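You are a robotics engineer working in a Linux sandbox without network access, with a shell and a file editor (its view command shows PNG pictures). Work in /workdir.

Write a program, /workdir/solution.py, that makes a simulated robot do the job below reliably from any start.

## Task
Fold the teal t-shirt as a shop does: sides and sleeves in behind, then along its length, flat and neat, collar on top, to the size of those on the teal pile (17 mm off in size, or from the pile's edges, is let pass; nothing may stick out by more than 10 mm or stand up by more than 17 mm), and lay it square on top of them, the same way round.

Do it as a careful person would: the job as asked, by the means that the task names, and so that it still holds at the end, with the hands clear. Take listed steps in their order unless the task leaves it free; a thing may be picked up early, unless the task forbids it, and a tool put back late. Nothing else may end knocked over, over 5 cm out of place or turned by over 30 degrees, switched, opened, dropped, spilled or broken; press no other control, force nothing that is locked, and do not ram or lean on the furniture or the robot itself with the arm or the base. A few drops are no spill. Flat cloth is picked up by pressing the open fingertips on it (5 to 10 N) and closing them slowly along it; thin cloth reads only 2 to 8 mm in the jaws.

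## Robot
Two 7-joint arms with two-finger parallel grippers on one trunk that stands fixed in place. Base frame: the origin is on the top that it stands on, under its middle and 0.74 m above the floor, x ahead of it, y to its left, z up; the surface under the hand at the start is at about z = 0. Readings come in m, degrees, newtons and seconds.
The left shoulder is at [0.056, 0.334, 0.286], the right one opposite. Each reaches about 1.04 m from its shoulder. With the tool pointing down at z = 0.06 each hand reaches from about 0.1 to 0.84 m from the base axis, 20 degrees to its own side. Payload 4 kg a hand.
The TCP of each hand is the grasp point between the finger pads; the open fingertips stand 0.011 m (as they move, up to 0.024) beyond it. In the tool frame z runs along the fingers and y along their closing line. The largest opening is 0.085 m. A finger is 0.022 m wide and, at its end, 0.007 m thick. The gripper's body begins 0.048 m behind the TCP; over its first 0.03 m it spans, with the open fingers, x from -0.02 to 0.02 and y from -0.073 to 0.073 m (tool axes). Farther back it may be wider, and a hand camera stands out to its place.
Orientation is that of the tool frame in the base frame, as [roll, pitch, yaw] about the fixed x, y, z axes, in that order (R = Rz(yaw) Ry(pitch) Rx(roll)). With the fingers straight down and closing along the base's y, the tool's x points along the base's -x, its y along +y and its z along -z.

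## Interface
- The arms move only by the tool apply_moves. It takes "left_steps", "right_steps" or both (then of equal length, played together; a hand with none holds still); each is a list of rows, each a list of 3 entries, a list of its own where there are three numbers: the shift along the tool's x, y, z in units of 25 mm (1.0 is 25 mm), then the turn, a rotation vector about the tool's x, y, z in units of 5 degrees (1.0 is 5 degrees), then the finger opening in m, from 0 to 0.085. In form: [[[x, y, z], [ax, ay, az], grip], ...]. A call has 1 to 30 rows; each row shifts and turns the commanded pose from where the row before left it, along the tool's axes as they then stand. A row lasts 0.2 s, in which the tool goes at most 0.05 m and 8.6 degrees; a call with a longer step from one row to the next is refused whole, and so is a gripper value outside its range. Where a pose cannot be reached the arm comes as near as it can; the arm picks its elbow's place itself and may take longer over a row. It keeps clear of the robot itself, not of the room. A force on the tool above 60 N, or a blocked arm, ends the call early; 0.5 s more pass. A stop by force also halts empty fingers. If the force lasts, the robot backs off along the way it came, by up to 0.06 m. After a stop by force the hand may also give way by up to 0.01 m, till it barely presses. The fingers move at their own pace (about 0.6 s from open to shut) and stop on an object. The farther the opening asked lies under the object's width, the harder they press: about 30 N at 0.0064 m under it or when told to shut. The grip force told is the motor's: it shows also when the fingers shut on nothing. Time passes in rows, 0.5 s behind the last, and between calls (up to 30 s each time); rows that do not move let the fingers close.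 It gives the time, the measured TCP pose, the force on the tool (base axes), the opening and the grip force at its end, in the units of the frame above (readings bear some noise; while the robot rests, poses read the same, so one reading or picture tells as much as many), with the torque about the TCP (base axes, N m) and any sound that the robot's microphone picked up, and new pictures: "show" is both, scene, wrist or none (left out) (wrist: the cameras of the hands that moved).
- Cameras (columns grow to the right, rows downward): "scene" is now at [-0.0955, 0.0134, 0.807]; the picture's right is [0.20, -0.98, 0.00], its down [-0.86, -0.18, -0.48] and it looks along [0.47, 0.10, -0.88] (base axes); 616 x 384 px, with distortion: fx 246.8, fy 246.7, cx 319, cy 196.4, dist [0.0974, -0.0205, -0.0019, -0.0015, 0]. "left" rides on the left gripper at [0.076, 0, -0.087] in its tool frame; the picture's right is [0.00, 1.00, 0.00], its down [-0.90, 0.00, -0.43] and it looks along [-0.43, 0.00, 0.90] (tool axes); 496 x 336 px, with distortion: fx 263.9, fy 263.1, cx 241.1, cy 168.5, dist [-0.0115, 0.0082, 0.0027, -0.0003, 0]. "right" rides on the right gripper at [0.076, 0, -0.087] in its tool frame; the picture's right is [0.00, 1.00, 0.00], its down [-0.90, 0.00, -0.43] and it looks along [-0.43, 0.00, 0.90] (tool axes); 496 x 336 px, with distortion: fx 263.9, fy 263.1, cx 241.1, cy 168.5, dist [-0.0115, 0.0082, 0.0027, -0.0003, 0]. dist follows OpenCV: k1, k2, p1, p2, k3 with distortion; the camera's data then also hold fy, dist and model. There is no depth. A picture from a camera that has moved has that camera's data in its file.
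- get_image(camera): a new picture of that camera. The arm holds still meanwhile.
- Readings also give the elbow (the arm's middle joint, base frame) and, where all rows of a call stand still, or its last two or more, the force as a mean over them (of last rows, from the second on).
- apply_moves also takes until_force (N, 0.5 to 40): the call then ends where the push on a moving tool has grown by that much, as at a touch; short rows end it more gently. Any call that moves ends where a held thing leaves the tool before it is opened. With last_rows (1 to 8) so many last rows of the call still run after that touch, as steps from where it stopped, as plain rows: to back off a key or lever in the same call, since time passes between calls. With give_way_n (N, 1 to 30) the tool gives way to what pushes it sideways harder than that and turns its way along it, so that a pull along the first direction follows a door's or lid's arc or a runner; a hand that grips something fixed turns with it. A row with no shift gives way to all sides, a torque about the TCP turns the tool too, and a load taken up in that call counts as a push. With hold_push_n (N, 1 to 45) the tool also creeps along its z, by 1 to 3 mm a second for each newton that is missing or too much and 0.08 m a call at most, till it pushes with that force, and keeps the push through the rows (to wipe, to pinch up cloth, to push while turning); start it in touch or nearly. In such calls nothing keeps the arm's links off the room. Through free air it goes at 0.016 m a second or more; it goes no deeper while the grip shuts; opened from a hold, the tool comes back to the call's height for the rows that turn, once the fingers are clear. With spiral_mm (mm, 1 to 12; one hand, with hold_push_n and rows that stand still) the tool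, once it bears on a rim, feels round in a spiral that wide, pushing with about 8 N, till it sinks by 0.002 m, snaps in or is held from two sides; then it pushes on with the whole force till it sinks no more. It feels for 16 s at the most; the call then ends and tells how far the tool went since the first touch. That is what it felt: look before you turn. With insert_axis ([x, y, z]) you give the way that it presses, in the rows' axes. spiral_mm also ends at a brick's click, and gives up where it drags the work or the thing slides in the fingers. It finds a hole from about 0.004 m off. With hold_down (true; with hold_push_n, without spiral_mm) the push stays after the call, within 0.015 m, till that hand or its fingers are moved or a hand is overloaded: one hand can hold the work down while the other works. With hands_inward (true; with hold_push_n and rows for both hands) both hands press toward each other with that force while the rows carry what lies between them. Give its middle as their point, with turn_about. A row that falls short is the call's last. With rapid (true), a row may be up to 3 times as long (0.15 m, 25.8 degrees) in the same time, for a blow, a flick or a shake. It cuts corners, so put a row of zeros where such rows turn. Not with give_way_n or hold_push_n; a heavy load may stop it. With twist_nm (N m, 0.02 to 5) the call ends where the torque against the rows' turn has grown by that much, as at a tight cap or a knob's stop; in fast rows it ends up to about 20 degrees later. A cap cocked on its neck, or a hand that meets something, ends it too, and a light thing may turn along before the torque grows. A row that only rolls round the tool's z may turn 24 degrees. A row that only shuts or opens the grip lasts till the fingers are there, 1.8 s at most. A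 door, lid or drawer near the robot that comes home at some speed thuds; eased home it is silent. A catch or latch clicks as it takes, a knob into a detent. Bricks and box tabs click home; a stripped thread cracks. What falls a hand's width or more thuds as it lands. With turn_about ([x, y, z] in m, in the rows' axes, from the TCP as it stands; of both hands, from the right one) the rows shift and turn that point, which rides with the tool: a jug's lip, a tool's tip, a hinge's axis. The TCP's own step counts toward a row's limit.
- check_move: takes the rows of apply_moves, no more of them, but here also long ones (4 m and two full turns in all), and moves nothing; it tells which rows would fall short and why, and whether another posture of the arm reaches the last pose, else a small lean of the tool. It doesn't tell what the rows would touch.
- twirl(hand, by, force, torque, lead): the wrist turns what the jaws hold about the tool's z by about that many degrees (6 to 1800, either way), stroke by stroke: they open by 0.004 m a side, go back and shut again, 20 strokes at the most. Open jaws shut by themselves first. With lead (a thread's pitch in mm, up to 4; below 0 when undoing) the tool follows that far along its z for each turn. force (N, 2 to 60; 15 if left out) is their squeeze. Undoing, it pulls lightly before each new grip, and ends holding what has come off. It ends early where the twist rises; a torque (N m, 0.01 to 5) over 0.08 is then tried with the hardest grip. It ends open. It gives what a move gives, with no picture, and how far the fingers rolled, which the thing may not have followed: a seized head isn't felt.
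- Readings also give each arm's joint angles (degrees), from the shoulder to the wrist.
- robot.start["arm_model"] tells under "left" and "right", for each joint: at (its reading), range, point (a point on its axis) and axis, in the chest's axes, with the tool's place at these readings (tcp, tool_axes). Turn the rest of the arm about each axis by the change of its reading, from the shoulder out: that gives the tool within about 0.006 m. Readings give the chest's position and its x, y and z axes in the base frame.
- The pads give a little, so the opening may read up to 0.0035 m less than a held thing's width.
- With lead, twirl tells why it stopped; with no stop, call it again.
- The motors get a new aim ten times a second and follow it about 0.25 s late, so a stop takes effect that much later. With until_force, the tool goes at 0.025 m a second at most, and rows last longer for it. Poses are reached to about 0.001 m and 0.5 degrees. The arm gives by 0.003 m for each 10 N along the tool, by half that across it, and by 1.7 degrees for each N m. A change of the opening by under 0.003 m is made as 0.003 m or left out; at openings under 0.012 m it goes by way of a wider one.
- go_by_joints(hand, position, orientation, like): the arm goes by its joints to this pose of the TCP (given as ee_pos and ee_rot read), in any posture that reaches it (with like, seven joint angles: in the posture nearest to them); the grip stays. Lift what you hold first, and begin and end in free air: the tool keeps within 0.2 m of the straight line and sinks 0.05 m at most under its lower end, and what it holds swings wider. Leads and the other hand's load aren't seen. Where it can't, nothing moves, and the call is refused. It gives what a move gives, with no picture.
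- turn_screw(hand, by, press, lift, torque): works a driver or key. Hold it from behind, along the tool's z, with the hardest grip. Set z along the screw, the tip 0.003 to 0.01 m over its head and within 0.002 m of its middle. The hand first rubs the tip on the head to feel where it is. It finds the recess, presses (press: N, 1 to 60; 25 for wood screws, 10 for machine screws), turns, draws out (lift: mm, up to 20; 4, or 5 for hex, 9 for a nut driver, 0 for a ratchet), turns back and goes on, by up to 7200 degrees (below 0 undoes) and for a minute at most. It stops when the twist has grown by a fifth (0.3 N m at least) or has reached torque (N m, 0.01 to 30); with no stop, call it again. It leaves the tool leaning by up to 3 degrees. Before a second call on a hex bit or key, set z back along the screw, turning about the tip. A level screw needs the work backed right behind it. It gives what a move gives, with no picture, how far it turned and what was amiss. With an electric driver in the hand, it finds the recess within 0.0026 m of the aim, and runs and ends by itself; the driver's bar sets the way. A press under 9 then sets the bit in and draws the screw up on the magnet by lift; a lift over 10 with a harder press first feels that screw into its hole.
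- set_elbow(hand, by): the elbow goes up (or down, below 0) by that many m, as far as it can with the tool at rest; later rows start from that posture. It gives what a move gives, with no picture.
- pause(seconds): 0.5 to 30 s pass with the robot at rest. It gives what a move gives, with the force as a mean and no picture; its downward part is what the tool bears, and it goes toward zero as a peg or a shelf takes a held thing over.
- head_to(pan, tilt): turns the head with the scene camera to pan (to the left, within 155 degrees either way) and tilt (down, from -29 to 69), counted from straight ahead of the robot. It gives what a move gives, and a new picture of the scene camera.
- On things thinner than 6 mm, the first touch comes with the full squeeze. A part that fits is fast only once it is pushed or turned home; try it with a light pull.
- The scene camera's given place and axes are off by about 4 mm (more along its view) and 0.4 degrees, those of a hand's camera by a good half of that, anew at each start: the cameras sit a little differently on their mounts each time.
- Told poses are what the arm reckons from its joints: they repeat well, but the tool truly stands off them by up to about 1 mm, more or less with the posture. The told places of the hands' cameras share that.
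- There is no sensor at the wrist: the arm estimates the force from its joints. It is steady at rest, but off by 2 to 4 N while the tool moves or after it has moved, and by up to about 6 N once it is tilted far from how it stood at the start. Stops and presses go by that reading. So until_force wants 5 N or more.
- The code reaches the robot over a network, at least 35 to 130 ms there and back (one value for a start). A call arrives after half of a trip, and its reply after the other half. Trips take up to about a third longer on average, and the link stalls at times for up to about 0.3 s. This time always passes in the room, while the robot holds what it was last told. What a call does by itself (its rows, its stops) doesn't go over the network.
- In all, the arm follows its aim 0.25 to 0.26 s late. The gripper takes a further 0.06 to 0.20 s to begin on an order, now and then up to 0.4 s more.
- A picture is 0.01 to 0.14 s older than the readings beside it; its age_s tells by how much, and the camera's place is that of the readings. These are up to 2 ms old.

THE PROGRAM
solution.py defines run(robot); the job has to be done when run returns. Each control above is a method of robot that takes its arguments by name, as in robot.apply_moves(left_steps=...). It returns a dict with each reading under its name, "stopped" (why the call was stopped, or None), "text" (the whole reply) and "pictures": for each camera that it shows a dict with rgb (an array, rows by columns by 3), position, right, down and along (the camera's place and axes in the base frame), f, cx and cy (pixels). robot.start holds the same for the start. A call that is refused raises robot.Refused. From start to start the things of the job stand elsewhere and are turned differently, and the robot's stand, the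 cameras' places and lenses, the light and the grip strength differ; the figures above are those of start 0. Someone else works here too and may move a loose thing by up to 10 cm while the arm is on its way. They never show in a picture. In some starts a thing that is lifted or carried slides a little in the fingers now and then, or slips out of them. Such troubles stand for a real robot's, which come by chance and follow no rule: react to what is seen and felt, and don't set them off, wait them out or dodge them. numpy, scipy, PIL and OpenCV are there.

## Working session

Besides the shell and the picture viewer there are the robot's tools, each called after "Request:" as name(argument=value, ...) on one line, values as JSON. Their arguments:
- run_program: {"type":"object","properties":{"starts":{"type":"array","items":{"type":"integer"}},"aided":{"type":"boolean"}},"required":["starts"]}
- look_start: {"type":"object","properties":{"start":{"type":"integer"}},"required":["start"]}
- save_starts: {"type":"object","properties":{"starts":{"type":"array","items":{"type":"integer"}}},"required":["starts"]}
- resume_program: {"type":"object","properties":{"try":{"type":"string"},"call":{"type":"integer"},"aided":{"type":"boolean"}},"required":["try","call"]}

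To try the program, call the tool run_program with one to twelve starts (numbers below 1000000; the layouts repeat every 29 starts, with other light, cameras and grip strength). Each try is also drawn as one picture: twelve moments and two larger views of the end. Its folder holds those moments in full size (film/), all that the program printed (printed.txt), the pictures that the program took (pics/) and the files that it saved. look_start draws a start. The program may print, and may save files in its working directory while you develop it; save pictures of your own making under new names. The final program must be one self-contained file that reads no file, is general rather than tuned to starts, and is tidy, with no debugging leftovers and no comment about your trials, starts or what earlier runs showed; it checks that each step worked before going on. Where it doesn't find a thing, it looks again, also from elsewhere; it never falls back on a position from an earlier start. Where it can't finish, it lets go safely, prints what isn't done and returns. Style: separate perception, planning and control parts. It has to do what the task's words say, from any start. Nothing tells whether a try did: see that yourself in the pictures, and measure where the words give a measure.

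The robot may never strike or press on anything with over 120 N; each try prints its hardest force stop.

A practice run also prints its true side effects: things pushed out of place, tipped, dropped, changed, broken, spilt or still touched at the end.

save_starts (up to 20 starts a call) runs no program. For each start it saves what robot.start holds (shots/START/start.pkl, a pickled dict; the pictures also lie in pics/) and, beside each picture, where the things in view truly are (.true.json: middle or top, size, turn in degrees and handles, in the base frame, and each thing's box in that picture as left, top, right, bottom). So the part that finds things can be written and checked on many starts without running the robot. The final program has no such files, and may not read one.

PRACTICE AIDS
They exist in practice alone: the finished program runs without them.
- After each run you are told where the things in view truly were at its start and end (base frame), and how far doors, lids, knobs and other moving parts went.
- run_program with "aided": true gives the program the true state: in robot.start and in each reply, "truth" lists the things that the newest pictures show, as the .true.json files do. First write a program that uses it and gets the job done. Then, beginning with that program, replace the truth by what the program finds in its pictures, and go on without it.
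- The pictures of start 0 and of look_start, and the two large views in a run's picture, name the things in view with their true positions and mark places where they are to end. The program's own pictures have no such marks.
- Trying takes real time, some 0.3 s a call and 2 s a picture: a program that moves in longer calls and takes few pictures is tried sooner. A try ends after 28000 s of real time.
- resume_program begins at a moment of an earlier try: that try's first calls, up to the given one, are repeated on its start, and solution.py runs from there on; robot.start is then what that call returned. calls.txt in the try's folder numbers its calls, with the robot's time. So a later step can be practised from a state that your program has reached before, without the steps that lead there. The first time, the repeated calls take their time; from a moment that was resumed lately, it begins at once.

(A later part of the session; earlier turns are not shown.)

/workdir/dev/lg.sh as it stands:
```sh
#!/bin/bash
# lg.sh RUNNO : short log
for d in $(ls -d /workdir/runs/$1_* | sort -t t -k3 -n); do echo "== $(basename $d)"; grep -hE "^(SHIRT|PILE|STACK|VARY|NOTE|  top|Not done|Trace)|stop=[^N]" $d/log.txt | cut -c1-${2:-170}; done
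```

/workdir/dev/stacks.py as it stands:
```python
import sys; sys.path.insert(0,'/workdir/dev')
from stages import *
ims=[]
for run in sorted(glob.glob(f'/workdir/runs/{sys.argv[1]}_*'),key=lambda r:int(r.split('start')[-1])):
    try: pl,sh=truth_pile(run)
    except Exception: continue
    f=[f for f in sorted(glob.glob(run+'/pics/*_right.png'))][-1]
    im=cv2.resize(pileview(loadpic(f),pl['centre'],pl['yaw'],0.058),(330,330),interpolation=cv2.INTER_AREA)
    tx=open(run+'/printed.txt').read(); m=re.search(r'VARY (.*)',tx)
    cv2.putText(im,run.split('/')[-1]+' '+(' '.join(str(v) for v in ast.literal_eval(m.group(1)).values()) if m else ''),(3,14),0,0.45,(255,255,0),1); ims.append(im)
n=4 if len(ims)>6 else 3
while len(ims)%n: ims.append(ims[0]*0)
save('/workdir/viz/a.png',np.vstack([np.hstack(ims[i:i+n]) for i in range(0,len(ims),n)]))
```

Request:
run_program(starts=[56,36,44,48,55,49,38,57,29,33], aided=true)

```text
start 56: the program ran to its end; ended at 136 s after 54 calls; force stops 0; side effects: wash tee is still touched; picture: runs/028_start56/film.png
truly, at the start (base frame, m): teal t-shirt middle [0.276, 0.031, 0.002], its own corners (two of the hem, then the upper outer ends) [[0.509, -0.134, 0.002], [0.506, 0.199, 0.002], [0.159, 0.282, 0.003], [0.163, -0.222, 0.003]], the middle of its top edge [0.073, 0.03, 0.002], 100% lying open; dye lot cards box middle [0.465, 0.435, 0.03], turned -90.0 degrees; folded teal t-shirt middle [0.285, -0.354, 0.031], turned 93.0 degrees; folded teal t-shirt middle [0.274, -0.359, 0.01], turned 91.0 degrees; purple shade leaf middle [0.286, 0.545, 0.016], turned -91.0 degrees; orange shade leaf middle [0.212, 0.545, 0.016], turned -89.0 degrees
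truly, at the end (base frame, m): teal t-shirt middle [0.152, -0.362, 0.184], its own corners (two of the hem, then the upper outer ends) [[0.157, -0.406, 0.066], [0.159, -0.317, 0.086], [0.165, -0.364, 0.126], [0.135, -0.317, 0.143]], the middle of its top edge [0.132, -0.368, 0.072], 10% lying open; folded teal t-shirt middle [0.285, -0.353, 0.031], turned 93.0 degrees; folded teal t-shirt middle [0.274, -0.359, 0.01], turned 91.0 degrees
Not done: the left hand could not reach its place

start 36: the program ran to its end; ended at 227 s after 109 calls; force stops 0; side effects: none; picture: runs/028_start36/film.png
truly, at the start (base frame, m): teal t-shirt middle [0.342, 0.092, 0.002], its own corners (two of the hem, then the upper outer ends) [[0.589, -0.05, 0.002], [0.555, 0.282, 0.002], [0.202, 0.331, 0.003], [0.254, -0.17, 0.003]], the middle of its top edge [0.14, 0.071, 0.002], 100% lying open; dye lot cards box middle [0.515, 0.485, 0.03], turned -90.0 degrees; purple shade leaf middle [0.336, 0.595, 0.016], turned -91.0 degrees; folded teal t-shirt middle [0.296, -0.301, 0.031], turned 95.0 degrees; orange shade leaf middle [0.262, 0.595, 0.016], turned -89.0 degrees; folded teal t-shirt middle [0.284, -0.309, 0.01], turned 93.0 degrees; leaf rest middle [0.225, 0.595, 0.007], turned -90.0 degrees
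truly, at the end (base frame, m): teal t-shirt middle [0.3, -0.305, 0.053], its own corners (two of the hem, then the upper outer ends) [[0.206, -0.362, 0.048], [0.211, -0.263, 0.045], [0.276, -0.293, 0.062], [0.247, -0.253, 0.062]], the middle of its top edge [0.184, -0.321, 0.043], 28% lying open; dye lot cards box middle [0.515, 0.485, 0.03], turned -90.0 degrees; folded teal t-shirt middle [0.296, -0.301, 0.031], turned 95.0 degrees; folded teal t-shirt middle [0.284, -0.309, 0.01], turned 93.0 degrees; purple shade leaf middle [0.336, 0.595, 0.016], turned -91.0 degrees; orange shade leaf middle [0.262, 0.595, 0.016], turned -89.0 degrees; leaf rest middle [0.225, 0.595, 0.007], turned -90.0 degrees; blue shade leaf middle [0.188, 0.595, 0.016], turned -93.0 degrees
STACK s -119..112 t -94..97 disc 1 -5 dh -2.1 | disc [298, -304] hd 3.6 col -117 len 228 L 99 93 89 79 R 92 88 83 70
  top 84 corners [(-97, -49), (-79, 50), (-18, 13), (-44, 53)]
STACK s -117..113 t -99..94 disc 1 -8 dh -1.3 | disc [299, -307] hd 4.4 col -119 len 229 L 99 95 93 82 R 91 90 86 77
  top 73 corners [(-96, -53), (-82, 44), (-20, 8), (-45, 50)]

start 44: the program ran to its end; ended at 230 s after 109 calls; force stops 0; side effects: none; picture: runs/028_start44/film.png
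truly, at the start (base frame, m): teal t-shirt middle [0.321, 0.091, 0.002], its own corners (two of the hem, then the upper outer ends) [[0.555, -0.072, 0.002], [0.55, 0.261, 0.002], [0.202, 0.341, 0.003], [0.21, -0.163, 0.003]], the middle of its top edge [0.118, 0.088, 0.002], 100% lying open; dye lot cards box middle [0.565, 0.485, 0.03], turned -90.0 degrees; folded teal t-shirt middle [0.413, -0.285, 0.031], turned 87.0 degrees; folded teal t-shirt middle [0.403, -0.285, 0.01], turned 85.0 degrees; purple shade leaf middle [0.386, 0.595, 0.016], turned -91.0 degrees; orange shade leaf middle [0.312, 0.595, 0.016], turned -89.0 degrees; leaf rest middle [0.275, 0.595, 0.007], turned -90.0 degrees; blue shade leaf middle [0.238, 0.595, 0.016], turned -93.0 degrees
truly, at the end (base frame, m): teal t-shirt middle [0.416, -0.288, 0.054], its own corners (two of the hem, then the upper outer ends) [[0.311, -0.333, 0.052], [0.327, -0.244, 0.046], [0.409, -0.265, 0.067], [0.376, -0.251, 0.054]], the middle of its top edge [0.297, -0.296, 0.042], 28% lying open; folded teal t-shirt middle [0.413, -0.285, 0.031], turned 87.0 degrees; dye lot cards box middle [0.565, 0.485, 0.03], turned -90.0 degrees; folded teal t-shirt middle [0.403, -0.285, 0.01], turned 85.0 degrees; purple shade leaf middle [0.386, 0.595, 0.016], turned -91.0 degrees; orange shade leaf middle [0.312, 0.595, 0.016], turned -89.0 degrees; leaf rest middle [0.275, 0.595, 0.007], turned -90.0 degrees; blue shade leaf middle [0.238, 0.595, 0.016], turned -93.0 degrees; yellow shade leaf middle [0.164, 0.595, 0.016], turned -88.0 degrees
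STACK s -117..109 t -91..86 disc -4 -8 dh 0.7 | disc [414, -294] hd -1.7 col -114 len 225 L 89 92 89 77 R 81 80 77 63
  top 84 corners [(-104, -47), (-93, 37), (-6, 19), (-38, 32)]
STACK s -119..110 t -93..85 disc -3 -5 dh 1.0 | disc [416, -291] hd -1.4 col -115 len 226 L 87 89 85 75 R 86 87 83 73
  top 76 corners [(-105, -51), (-93, 38), (-10, 20), (-43, 33)]

start 48: the program ran to its end; ended at 231 s after 109 calls; force stops 0; side effects: none; picture: runs/028_start48/film.png
truly, at the start (base frame, m): teal t-shirt middle [0.332, 0.0, 0.002], its own corners (two of the hem, then the upper outer ends) [[0.57, -0.158, 0.002], [0.557, 0.175, 0.002], [0.208, 0.247, 0.003], [0.227, -0.257, 0.003]], the middle of its top edge [0.129, -0.008, 0.002], 100% lying open; dye lot cards box middle [0.565, 0.385, 0.03], turned -90.0 degrees; folded teal t-shirt middle [0.363, -0.4, 0.031], turned 92.0 degrees; purple shade leaf middle [0.386, 0.495, 0.016], turned -91.0 degrees; folded teal t-shirt middle [0.352, -0.405, 0.01], turned 90.0 degrees; orange shade leaf middle [0.312, 0.495, 0.016], turned -89.0 degrees; leaf rest middle [0.275, 0.495, 0.007], turned -90.0 degrees; blue shade leaf middle [0.238, 0.495, 0.016], turned -93.0 degrees
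truly, at the end (base frame, m): teal t-shirt middle [0.368, -0.393, 0.054], its own corners (two of the hem, then the upper outer ends) [[0.285, -0.444, 0.043], [0.302, -0.364, 0.05], [0.346, -0.389, 0.061], [0.302, -0.361, 0.057]], the middle of its top edge [0.244, -0.395, 0.041], 29% lying open; dye lot cards box middle [0.565, 0.385, 0.03], turned -90.0 degrees; purple shade leaf middle [0.386, 0.495, 0.016], turned -91.0 degrees; folded teal t-shirt middle [0.363, -0.4, 0.031], turned 92.0 degrees; orange shade leaf middle [0.312, 0.495, 0.016], turned -89.0 degrees; folded teal t-shirt middle [0.352, -0.405, 0.01], turned 90.0 degrees; leaf rest middle [0.275, 0.495, 0.007], turned -90.0 degrees; blue shade leaf middle [0.238, 0.495, 0.016], turned -93.0 degrees; yellow shade leaf middle [0.164, 0.495, 0.016], turned -88.0 degrees
STACK s -119..113 t -88..103 disc -11 11 dh -2.5 | disc [355, -392] hd 0.1 col -107 len 230 L 89 86 82 69 R 100 97 91 78
  top 83 corners [(-81, -38), (-64, 41), (-18, 13), (-64, 40)]
STACK s -117..114 t -84..107 disc -4 15 dh -3.6 | disc [362, -388] hd -1.0 col -112 len 230 L 88 86 82 68 R 101 100 93 81
  top 73 corners [(-83, -37), (-63, 41), (-20, 14), (-62, 44)]

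start 55: the program ran to its end; ended at 245 s after 109 calls; force stops 0; side effects: none; picture: runs/028_start55/film.png
truly, at the start (base frame, m): teal t-shirt middle [0.329, -0.019, 0.002], its own corners (two of the hem, then the upper outer ends) [[0.568, -0.175, 0.002], [0.553, 0.158, 0.002], [0.203, 0.228, 0.003], [0.226, -0.277, 0.003]], the middle of its top edge [0.126, -0.028, 0.002], 100% lying open; folded teal t-shirt middle [0.504, -0.401, 0.031], turned 91.0 degrees; folded teal t-shirt middle [0.494, -0.405, 0.01], turned 89.0 degrees; dye lot cards box middle [0.565, 0.385, 0.03], turned -90.0 degrees
truly, at the end (base frame, m): teal t-shirt middle [0.509, -0.403, 0.053], its own corners (two of the hem, then the upper outer ends) [[0.424, -0.44, 0.05], [0.439, -0.384, 0.046], [0.482, -0.374, 0.064], [0.451, -0.36, 0.061]], the middle of its top edge [0.391, -0.42, 0.042], 29% lying open; dye lot cards box middle [0.565, 0.385, 0.03], turned -90.0 degrees; purple shade leaf middle [0.386, 0.495, 0.016], turned -91.0 degrees; folded teal t-shirt middle [0.505, -0.401, 0.031], turned 91.0 degrees; orange shade leaf middle [0.312, 0.495, 0.016], turned -89.0 degrees; folded teal t-shirt middle [0.494, -0.405, 0.01], turned 89.0 degrees; leaf rest middle [0.275, 0.495, 0.007], turned -90.0 degrees; blue shade leaf middle [0.238, 0.495, 0.016], turned -93.0 degrees; yellow shade leaf middle [0.164, 0.495, 0.016], turned -88.0 degrees
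STACK s -119..111 t -102..87 disc -7 -8 dh 2.0 | disc [502, -411] hd 4.0 col -110 len 227 L 92 93 90 79 R 91 90 86 70
  top 85 corners [(-81, -35), (-61, 19), (-22, 28), (-53, 43)]
STACK s -119..116 t -102..88 disc -3 -5 dh 1.5 | disc [506, -408] hd 3.5 col -115 len 232 L 94 92 88 79 R 95 93 87 77
  top 73 corners [(-85, -33), (-68, 21), (-25, 30), (-56, 45)]

start 49: the program ran to its end; ended at 241 s after 109 calls; force stops 0; side effects: none; picture: runs/028_start49/film.png
truly, at the start (base frame, m): teal t-shirt middle [0.469, 0.003, 0.002], its own corners (two of the hem, then the upper outer ends) [[0.699, -0.165, 0.002], [0.702, 0.168, 0.002], [0.356, 0.256, 0.003], [0.352, -0.249, 0.003]], the middle of its top edge [0.266, 0.004, 0.002], 100% lying open; folded teal t-shirt middle [0.496, -0.412, 0.031], turned 85.0 degrees; folded teal t-shirt middle [0.486, -0.41, 0.01], turned 82.0 degrees; dye lot cards box middle [0.615, 0.385, 0.03], turned -90.0 degrees; purple shade leaf middle [0.436, 0.495, 0.016], turned -91.0 degrees; orange shade leaf middle [0.362, 0.495, 0.016], turned -89.0 degrees; leaf rest middle [0.325, 0.495, 0.007], turned -90.0 degrees; blue shade leaf middle [0.288, 0.495, 0.016], turned -93.0 degrees
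truly, at the end (base frame, m): teal t-shirt middle [0.504, -0.412, 0.053], its own corners (two of the hem, then the upper outer ends) [[0.388, -0.433, 0.048], [0.4, -0.368, 0.048], [0.481, -0.369, 0.058], [0.466, -0.364, 0.059]], the middle of its top edge [0.397, -0.41, 0.048], 26% lying open; purple shade leaf middle [0.436, 0.495, 0.016], turned -91.0 degrees; orange shade leaf middle [0.362, 0.495, 0.016], turned -89.0 degrees; dye lot cards box middle [0.615, 0.385, 0.03], turned -90.0 degrees; folded teal t-shirt middle [0.497, -0.412, 0.031], turned 85.0 degrees; leaf rest middle [0.325, 0.495, 0.007], turned -90.0 degrees; blue shade leaf middle [0.288, 0.495, 0.016], turned -93.0 degrees; folded teal t-shirt middle [0.486, -0.41, 0.01], turned 82.0 degrees; yellow shade leaf middle [0.214, 0.495, 0.016], turned -88.0 degrees
STACK s -114..112 t -94..91 disc 10 -1 dh -0.4 | disc [509, -415] hd -5.5 col -124 len 224 L 92 90 85 72 R 92 90 86 68
  top 80 corners [(-109, -30), (-102, 37), (-21, 39), (-40, 42)]
STACK s -112..113 t -95..93 disc 18 1 dh -0.0 | disc [518, -413] hd -5.2 col -130 len 223 L 91 90 85 68 R 95 95 88 74
  top 72 corners [(-109, -30), (-103, 35), (-22, 42), (-37, 45)]

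start 38: the program ran to its end; ended at 241 s after 109 calls; force stops 0; side effects: none; picture: runs/028_start38/film.png
truly, at the start (base frame, m): teal t-shirt middle [0.412, -0.117, 0.002], its own corners (two of the hem, then the upper outer ends) [[0.639, -0.289, 0.002], [0.648, 0.043, 0.002], [0.304, 0.138, 0.003], [0.291, -0.366, 0.003]], the middle of its top edge [0.209, -0.112, 0.002], 100% lying open; folded teal t-shirt middle [0.57, -0.489, 0.031], turned 94.0 degrees; folded teal t-shirt middle [0.558, -0.496, 0.01], turned 92.0 degrees; dye lot cards box middle [0.615, 0.285, 0.03], turned -90.0 degrees
truly, at the end (base frame, m): teal t-shirt middle [0.578, -0.492, 0.053], its own corners (two of the hem, then the upper outer ends) [[0.464, -0.57, 0.046], [0.485, -0.473, 0.05], [0.551, -0.461, 0.058], [0.53, -0.448, 0.06]], the middle of its top edge [0.47, -0.5, 0.043], 27% lying open; purple shade leaf middle [0.436, 0.395, 0.016], turned -91.0 degrees; orange shade leaf middle [0.362, 0.395, 0.016], turned -89.0 degrees; leaf rest middle [0.325, 0.395, 0.007], turned -90.0 degrees; blue shade leaf middle [0.288, 0.395, 0.016], turned -93.0 degrees; folded teal t-shirt middle [0.571, -0.489, 0.031], turned 94.0 degrees; dye lot cards box middle [0.615, 0.285, 0.03], turned -90.0 degrees; folded teal t-shirt middle [0.558, -0.496, 0.01], turned 92.0 degrees; yellow shade leaf middle [0.214, 0.395, 0.016], turned -88.0 degrees; back cover middle [0.41, 0.63, 0.036], turned -90.0 degrees; leaflet middle [0.609, 0.63, 0.133], turned -90.0 degrees; cover rest middle [0.41, 0.63, 0.007], turned -90.0 degrees; binding jig middle [0.305, 0.63, 0.032], turned -90.0 degrees
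STACK s -115..109 t -100..92 disc 9 -3 dh 0.8 | disc [581, -494] hd 4.9 col -123 len 222 L 95 90 86 74 R 95 94 89 69
  top 87 corners [(-113, -67), (-86, 22), (-18, 30), (-40, 44)]
STACK s -112..116 t -101..93 disc 14 1 dh 0.0 | disc [587, -489] hd 4.2 col -126 len 226 L 90 89 83 69 R 100 99 93 73
  top 74 corners [(-114, -70), (-86, 24), (-19, 31), (-39, 45)]

start 57: the program ran to its end; ended at 239 s after 109 calls; force stops 0; side effects: none; picture: runs/028_start57/film.png
truly, at the start (base frame, m): teal t-shirt middle [0.403, -0.05, 0.002], its own corners (two of the hem, then the upper outer ends) [[0.623, -0.231, 0.002], [0.645, 0.101, 0.002], [0.305, 0.21, 0.003], [0.272, -0.294, 0.003]], the middle of its top edge [0.2, -0.036, 0.002], 100% lying open; folded teal t-shirt middle [0.564, -0.399, 0.031], turned 85.0 degrees; dye lot cards box middle [0.615, 0.335, 0.03], turned -90.0 degrees; folded teal t-shirt middle [0.554, -0.398, 0.01], turned 82.0 degrees; purple shade leaf middle [0.436, 0.445, 0.016], turned -91.0 degrees; orange shade leaf middle [0.362, 0.445, 0.016], turned -89.0 degrees; leaf rest middle [0.325, 0.445, 0.007], turned -90.0 degrees; blue shade leaf middle [0.288, 0.445, 0.016], turned -93.0 degrees; yellow shade leaf middle [0.214, 0.445, 0.016], turned -88.0 degrees
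truly, at the end (base frame, m): teal t-shirt middle [0.578, -0.402, 0.054], its own corners (two of the hem, then the upper outer ends) [[0.458, -0.446, 0.043], [0.502, -0.354, 0.052], [0.55, -0.383, 0.06], [0.537, -0.353, 0.06]], the middle of its top edge [0.468, -0.388, 0.043], 26% lying open; purple shade leaf middle [0.436, 0.445, 0.016], turned -91.0 degrees; orange shade leaf middle [0.362, 0.445, 0.016], turned -89.0 degrees; leaf rest middle [0.325, 0.445, 0.007], turned -90.0 degrees; folded teal t-shirt middle [0.565, -0.4, 0.031], turned 85.0 degrees; blue shade leaf middle [0.288, 0.445, 0.016], turned -93.0 degrees; dye lot cards box middle [0.615, 0.335, 0.03], turned -90.0 degrees; folded teal t-shirt middle [0.554, -0.398, 0.01], turned 82.0 degrees; yellow shade leaf middle [0.214, 0.445, 0.016], turned -88.0 degrees; back cover middle [0.41, 0.68, 0.036], turned -90.0 degrees; leaflet middle [0.609, 0.68, 0.133], turned -90.0 degrees; cover rest middle [0.41, 0.68, 0.007], turned -90.0 degrees; binding jig middle [0.305, 0.68, 0.032], turned -90.0 degrees
STACK s -115..110 t -95..97 disc 10 -2 dh -2.0 | disc [575, -405] hd -6.8 col -124 len 223 L 96 94 88 74 R 96 91 86 72
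  top 88 corners [(-103, -50), (-67, 41), (-20, 11), (-36, 40)]
STACK s -109..118 t -96..99 disc 18 2 dh -2.3 | disc [583, -401] hd -7.1 col -126 len 224 L 93 91 86 74 R 99 96 91 78
  top 73 corners [(-102, -53), (-66, 42), (-16, 17), (-31, 46)]

start 29: the program ran to its end; ended at 244 s after 109 calls; force stops 0; side effects: none; picture: runs/028_start29/film.png
truly, at the start (base frame, m): teal t-shirt middle [0.376, 0.048, 0.002], its own corners (two of the hem, then the upper outer ends) [[0.608, -0.117, 0.002], [0.607, 0.216, 0.002], [0.26, 0.299, 0.003], [0.262, -0.205, 0.003]], the middle of its top edge [0.173, 0.047, 0.002], 100% lying open; folded teal t-shirt middle [0.528, -0.328, 0.031], turned 85.0 degrees; dye lot cards box middle [0.615, 0.435, 0.03], turned -90.0 degrees; folded teal t-shirt middle [0.518, -0.327, 0.01], turned 83.0 degrees; purple shade leaf middle [0.436, 0.545, 0.016], turned -91.0 degrees; orange shade leaf middle [0.362, 0.545, 0.016], turned -89.0 degrees; leaf rest middle [0.325, 0.545, 0.007], turned -90.0 degrees; blue shade leaf middle [0.288, 0.545, 0.016], turned -93.0 degrees; yellow shade leaf middle [0.214, 0.545, 0.016], turned -88.0 degrees
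truly, at the end (base frame, m): teal t-shirt middle [0.535, -0.326, 0.054], its own corners (two of the hem, then the upper outer ends) [[0.418, -0.37, 0.052], [0.454, -0.285, 0.047], [0.505, -0.267, 0.06], [0.494, -0.276, 0.062]], the middle of its top edge [0.421, -0.326, 0.043], 27% lying open; folded teal t-shirt middle [0.529, -0.328, 0.031], turned 86.0 degrees; dye lot cards box middle [0.615, 0.435, 0.03], turned -90.0 degrees; purple shade leaf middle [0.436, 0.545, 0.016], turned -91.0 degrees; folded teal t-shirt middle [0.518, -0.327, 0.01], turned 83.0 degrees; orange shade leaf middle [0.362, 0.545, 0.016], turned -89.0 degrees; leaf rest middle [0.325, 0.545, 0.007], turned -90.0 degrees; blue shade leaf middle [0.288, 0.545, 0.016], turned -93.0 degrees; yellow shade leaf middle [0.214, 0.545, 0.016], turned -88.0 degrees
STACK s -129..112 t -89..96 disc -1 -2 dh -2.8 | disc [530, -331] hd -7.5 col -125 len 237 L 92 95 87 86 R 89 87 82 79
  top 83 corners [(-110, -48), (-79, 35), (-36, 58), (-48, 45)]
STACK s -123..113 t -90..98 disc 8 -5 dh -3.2 | disc [539, -333] hd -7.9 col -127 len 231 L 98 97 89 80 R 89 87 81 74
  top 74 corners [(-109, -50), (-80, 36), (-31, 58), (-41, 48)]

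start 33: the program ran to its end; ended at 247 s after 109 calls; force stops 0; side effects: none; picture: runs/028_start33/film.png
truly, at the start (base frame, m): teal t-shirt middle [0.405, 0.04, 0.002], its own corners (two of the hem, then the upper outer ends) [[0.646, -0.113, 0.002], [0.626, 0.219, 0.002], [0.276, 0.285, 0.003], [0.305, -0.219, 0.003]], the middle of its top edge [0.202, 0.028, 0.002], 100% lying open; folded teal t-shirt middle [0.517, -0.342, 0.031], turned 98.0 degrees; folded teal t-shirt middle [0.506, -0.353, 0.01], turned 96.0 degrees; dye lot cards box middle [0.615, 0.435, 0.03], turned -90.0 degrees; purple shade leaf middle [0.436, 0.545, 0.016], turned -91.0 degrees; orange shade leaf middle [0.362, 0.545, 0.016], turned -89.0 degrees
truly, at the end (base frame, m): teal t-shirt middle [0.514, -0.331, 0.054], its own corners (two of the hem, then the upper outer ends) [[0.451, -0.36, 0.057], [0.435, -0.306, 0.058], [0.481, -0.333, 0.06], [0.465, -0.27, 0.059]], the middle of its top edge [0.411, -0.358, 0.043], 26% lying open; folded teal t-shirt middle [0.517, -0.342, 0.031], turned 98.0 degrees; dye lot cards box middle [0.615, 0.435, 0.03], turned -90.0 degrees; purple shade leaf middle [0.436, 0.545, 0.016], turned -91.0 degrees; folded teal t-shirt middle [0.506, -0.353, 0.01], turned 96.0 degrees; orange shade leaf middle [0.362, 0.545, 0.016], turned -89.0 degrees; leaf rest middle [0.325, 0.545, 0.007], turned -90.0 degrees; blue shade leaf middle [0.288, 0.545, 0.016], turned -93.0 degrees; yellow shade leaf middle [0.214, 0.545, 0.016], turned -88.0 degrees
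STACK s -119..111 t -89..105 disc -1 -2 dh -3.6 | disc [516, -340] hd 5.1 col -119 len 230 L 101 98 90 78 R 89 84 79 69
  top 79 corners [(-70, -15), (-71, 39), (-38, 7), (-42, 71)]
STACK s -116..112 t -86..107 disc 3 -0 dh -4.0 | disc [520, -338] hd 4.7 col -123 len 230 L 102 100 93 76 R 89 85 80 69
  top 71 corners [(-68, -11), (-76, 44), (-34, 10), (-41, 75)]
```

```bash
cd /workdir; dev/lg.sh 028 125 | grep -vE "STACK|  top|stop=stopped" | tr '\n' '|' | sed 's/|NOTE contra//g; s/|/\n/g' | cut -c1-150; grep -v TRUE runs/028_start56/log.txt | tail -16 | cut -c1-170; python3 dev/stacks.py 028
```

```text
== 028_start29
PILE [ 0.529  -0.3282  0.    ] -4.6 0.229 x 0.189 top 0.035
PILE [ 0.5312 -0.3281  0.    ] -4.6 0.225 x 0.186 top 0.041
SHIRT disc [299, 50] hd 0.0 col -136 len 446 L 145 nan nan 166 166 166 166 R 141 nan nan 165 165 165 165 top 0.009 corners [- 0.0 0.0
SHIRT disc [295, 58] hd -0.8 col -130 len 443 L 83 84 83 84 83 81 87 R 139 nan nan nan 163 161 160 top 0.024 corners [-162, 2 0.0 0.0
SHIRT disc [290, 52] hd -1.5 col -125 len 441 L 86 87 88 88 88 90 86 R 84 83 80 82 82 84 86 top 0.026 corners [-30, 7, 59, 58
PILE [ 0.5314 -0.3282  0.    ] -4.7 0.225 x 0.186 top 0.041 0.0 0.0
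== 028_start33
PILE [ 0.5153 -0.3378  0.    ] 8.7 0.227 x 0.190 top 0.035
PILE [ 0.5167 -0.3381  0.    ] 8.7 0.224 x 0.186 top 0.041
SHIRT disc [327, 35] hd 3.3 col -134 len 443 L 146 nan nan 164 165 165 165 R 135 nan nan 165 165 165 165 top 0.008 corners [- 0.0 0.0
SHIRT disc [321, 46] hd 4.7 col -129 len 440 L 87 86 83 81 79 81 83 R 141 nan nan nan 167 168 148 top 0.018 corners [-176, 15 0.0 0.0
SHIRT disc [319, 33] hd 1.4 col -126 len 442 L 86 87 89 90 91 92 89 R 77 75 72 72 71 72 74 top 0.022 corners [-5, 25, 10, 78]
PILE [ 0.517  -0.3381  0.    ] 8.7 0.224 x 0.186 top 0.041 0.0 0.0
== 028_start36
PILE [ 0.2957 -0.2992  0.    ] 5.7 0.228 x 0.190 top 0.035
PILE [ 0.2972 -0.2997  0.    ] 5.6 0.226 x 0.187 top 0.039
SHIRT disc [267, 88] hd 6.1 col -134 len 443 L 156 nan nan 165 166 166 165 R 137 nan nan 165 165 165 165 top 0.008 corners [- 0.0 0.0
SHIRT disc [261, 98] hd 7.7 col -133 len 441 L 87 87 84 82 76 81 84 R 139 nan nan nan 169 170 150 top 0.023 corners [-177, 14 0.0 0.0
SHIRT disc [254, 95] hd 2.8 col -121 len 438 L 84 86 90 91 92 94 86 R 85 82 77 76 73 78 78 top 0.022 corners [-20, 17, 16, 71
PILE [ 0.2971 -0.2992  0.    ] 5.7 0.225 x 0.187 top 0.039 0.0 0.0
== 028_start38
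PILE [ 0.5709 -0.4914  0.    ] 4.1 0.229 x 0.191 top 0.035
PILE [ 0.5721 -0.4905  0.    ] 4.2 0.226 x 0.187 top 0.042
SHIRT disc [331, -113] hd -1.6 col -137 len 446 L 119 nan nan nan 165 165 165 R 131 nan nan nan 165 164 165 top 0.008 corners 0.0 0.0
SHIRT disc [333, -107] hd -0.3 col -130 len 441 L 85 84 81 82 80 82 85 R 149 nan nan 166 167 168 148 top 0.02 corners [-168,  0.0 0.0
SHIRT disc [324, -106] hd -1.4 col -127 len 442 L 78 78 79 80 81 84 83 R 92 89 85 85 89 90 91 top 0.025 corners [-34, 18, 27,
PILE [ 0.5726 -0.491   0.    ] 4.2 0.225 x 0.188 top 0.042 0.0 0.0
== 028_start44
PILE [ 0.416  -0.2866  0.    ] -2.5 0.222 x 0.185 top 0.035
PILE [ 0.4192 -0.2865  0.    ] -2.4 0.219 x 0.181 top 0.042
SHIRT disc [246, 93] hd 0.8 col -130 len 437 L 152 nan nan 163 164 164 143 R 146 nan nan 162 163 163 143 top 0.009 corners [- 0.0 0.0
SHIRT disc [245, 97] hd 1.3 col -123 len 431 L 81 83 81 79 81 79 74 R 136 nan nan 161 162 161 137 top 0.024 corners [-167, 22 0.0 0.0
SHIRT disc [233, 94] hd -1.1 col -110 len 428 L 78 79 83 85 86 86 R 80 80 78 80 81 82 top 0.028 corners [-32, 18, 18, 30]
PILE [ 0.4184 -0.2863  0.    ] -2.4 0.219 x 0.181 top 0.042 0.0 6.6
== 028_start48
PILE [ 0.3655 -0.4024  0.    ] 2.8 0.228 x 0.190 top 0.035
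PILE [ 0.3676 -0.4015  0.    ] 2.7 0.224 x 0.187 top 0.042
SHIRT disc [259, -4] hd 2.1 col -132 len 436 L 150 nan nan 162 162 162 141 R 139 nan nan 162 162 162 142 top 0.008 corners [- 0.0 0.0
SHIRT disc [253, 6] hd 2.4 col -127 len 438 L 81 81 79 80 81 80 81 R 149 nan nan 164 164 163 144 top 0.019 corners [-166, 10, 0.0 0.0
SHIRT disc [247, 1] hd 2.5 col -116 len 430 L 77 78 76 72 76 76 R 88 87 85 86 90 91 top 0.026 corners [-37, 9, 14, 49]
PILE [ 0.3669 -0.4024  0.    ] 2.6 0.224 x 0.186 top 0.042 0.0 0.0
== 028_start49
PILE [ 0.4971 -0.4128  0.    ] -5.0 0.228 x 0.189 top 0.035
PILE [ 0.4996 -0.413   0.    ] -5.1 0.225 x 0.186 top 0.042
SHIRT disc [387, 5] hd -0.6 col -138 len 450 L 138 nan nan 166 166 166 166 R 129 nan nan nan 167 166 167 top 0.009 corners [- 0.0 0.0
SHIRT disc [389, 11] hd 0.9 col -130 len 444 L 87 84 80 77 77 79 81 R 134 nan nan 165 167 168 169 top 0.021 corners [-171, 25 0.0 0.0
SHIRT disc [383, 9] hd -2.7 col -129 len 446 L 78 79 81 83 84 86 87 R 94 90 84 80 82 84 83 top 0.023 corners [-20, 20, 36, 53
PILE [ 0.4996 -0.4129  0.    ] -5.2 0.225 x 0.186 top 0.042 3.1 0.0
== 028_start55
PILE [ 0.5058 -0.4033  0.    ] 1.9 0.229 x 0.190 top 0.035
PILE [ 0.5078 -0.4033  0.    ] 1.8 0.225 x 0.186 top 0.042
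SHIRT disc [253, -22] hd 2.6 col -129 len 437 L 148 nan nan 163 164 164 142 R 138 nan nan 163 163 164 144 top 0.009 corners [ 0.0 0.0
SHIRT disc [246, -15] hd 4.0 col -127 len 440 L 84 83 79 77 78 78 82 R 149 nan nan 166 167 169 148 top 0.023 corners [-170, 1 0.0 0.0
SHIRT disc [243, -18] hd -0.2 col -115 len 431 L 73 78 80 82 84 85 77 R 92 88 82 80 80 81 80 top 0.025 corners [-47, 17, 26, 
PILE [ 0.5086 -0.4032  0.    ] 2.0 0.225 x 0.186 top 0.042 0.0 1.0
== 028_start56
PILE [ 0.287  -0.3542  0.    ] 3.7 0.227 x 0.189 top 0.035
PILE [ 0.2878 -0.3536  0.    ] 3.6 0.226 x 0.188 top 0.038
SHIRT disc [196, 34] hd 0.2 col -139 len 451 L 149 nan nan 166 167 167 167 R 145 nan nan 167 167 166 166 top 0.008 corners [- 0.0 0.0
SHIRT disc [200, 38] hd 2.1 col -130 len 440 L 94 91 88 84 85 86 85 R 149 nan nan 165 166 167 147 top 0.02 corners [-170, 26, 0.0 0.0
SHIRT disc [187, 35] hd -1.1 col -122 len 442 L 96 98 98 98 100 100 95 R 87 81 79 80 82 84 83 top 0.025 corners [-21, 39, 0, 
PILE [ 0.2878 -0.3538  0.    ] 3.7 0.226 x 0.188 top 0.038 2.6 0.0
== 028_start57
PILE [ 0.5636 -0.4014  0.    ] -4.8 0.231 x 0.191 top 0.035
PILE [ 0.5648 -0.4015  0.    ] -4.8 0.228 x 0.189 top 0.040
SHIRT disc [322, -44] hd -3.7 col -137 len 449 L 122 nan nan 166 166 166 166 R 146 nan nan nan 166 166 167 top 0.008 corners  0.0 0.0
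SHIRT disc [320, -36] hd -3.2 col -132 len 447 L 87 86 84 82 82 80 87 R 146 nan nan 167 167 167 166 top 0.023 corners [-165,  0.0 0.0
SHIRT disc [315, -36] hd -5.3 col -129 len 447 L 81 85 86 87 89 90 93 R 91 91 87 84 85 86 87 top 0.024 corners [-29, 22, 23, 
PILE [ 0.5649 -0.4016  0.    ] -4.8 0.228 x 0.189 top 0.040 0.0 0.0
#48 [377] t=117.8 apply_moves fold_onto_pile/lift/follow stop=None
     l p=[0.2955, 0.0853, 0.0259] F=[-0.7, 1.1, 4.4] gap=0.0603 j=[-11, 55, -60, 138, 102, 27, -38]
     r p=[0.2936, -0.003, 0.0258] F=[-0.9, -0.1, 1.3] gap=0.0603 j=[20, 42, -29, 132, -10, -7, -120]
#49 [523] t=127.5 apply_moves fold_onto_pile/lift/pinch stop=None
     l p=[0.295, 0.086, 0.0307] F=[-0.9, -0.9, 8.8] gap=0.0084 j=[-12, 54, -60, 138, 102, 27, -38]
     r p=[0.2945, -0.0026, 0.0299] F=[-1.5, 0.1, 9.4] gap=0.0081 j=[19, 42, -30, 133, -10, -7, -120]
#50 [598] t=133.9 apply_moves fold_onto_pile/lift/follow stop=None
     l p=[0.1516, -0.3155, 0.2967] F=[0.8, 0.5, 0.8] gap=0.0084 j=[55, 46, -61, 64, 46, 71, -22]
     r p=[0.1546, -0.4076, 0.303] F=[-0.7, 2.5, -1.3] gap=0.0075 j=[-18, -13, 36, 121, -5, 89, -33]
#51 get_image fold_onto_pile/picture 
#52 get_image fold_onto_pile/picture 
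#53 get_image fold_onto_pile/picture 
#54 [620] t=135.7 apply_moves fold_onto_pile/lay/follow stop=None
     l p=[0.1516, -0.3158, 0.2965] F=[0.7, -0.4, -0.1] gap=0.0084 j=[55, 46, -61, 64, 46, 71, -22]
     r p=[0.1554, -0.4097, 0.2879] F=[-0.6, 1.9, -0.2] gap=0.0075 j=[-19, -11, 37, 123, -6, 86, -31]
     TEXT ['left hand out of reach, approached as far as the arm can: row 1 (row 1: the arm would meet the other arm; short by 0.012 m and 0.0 degrees)']
```

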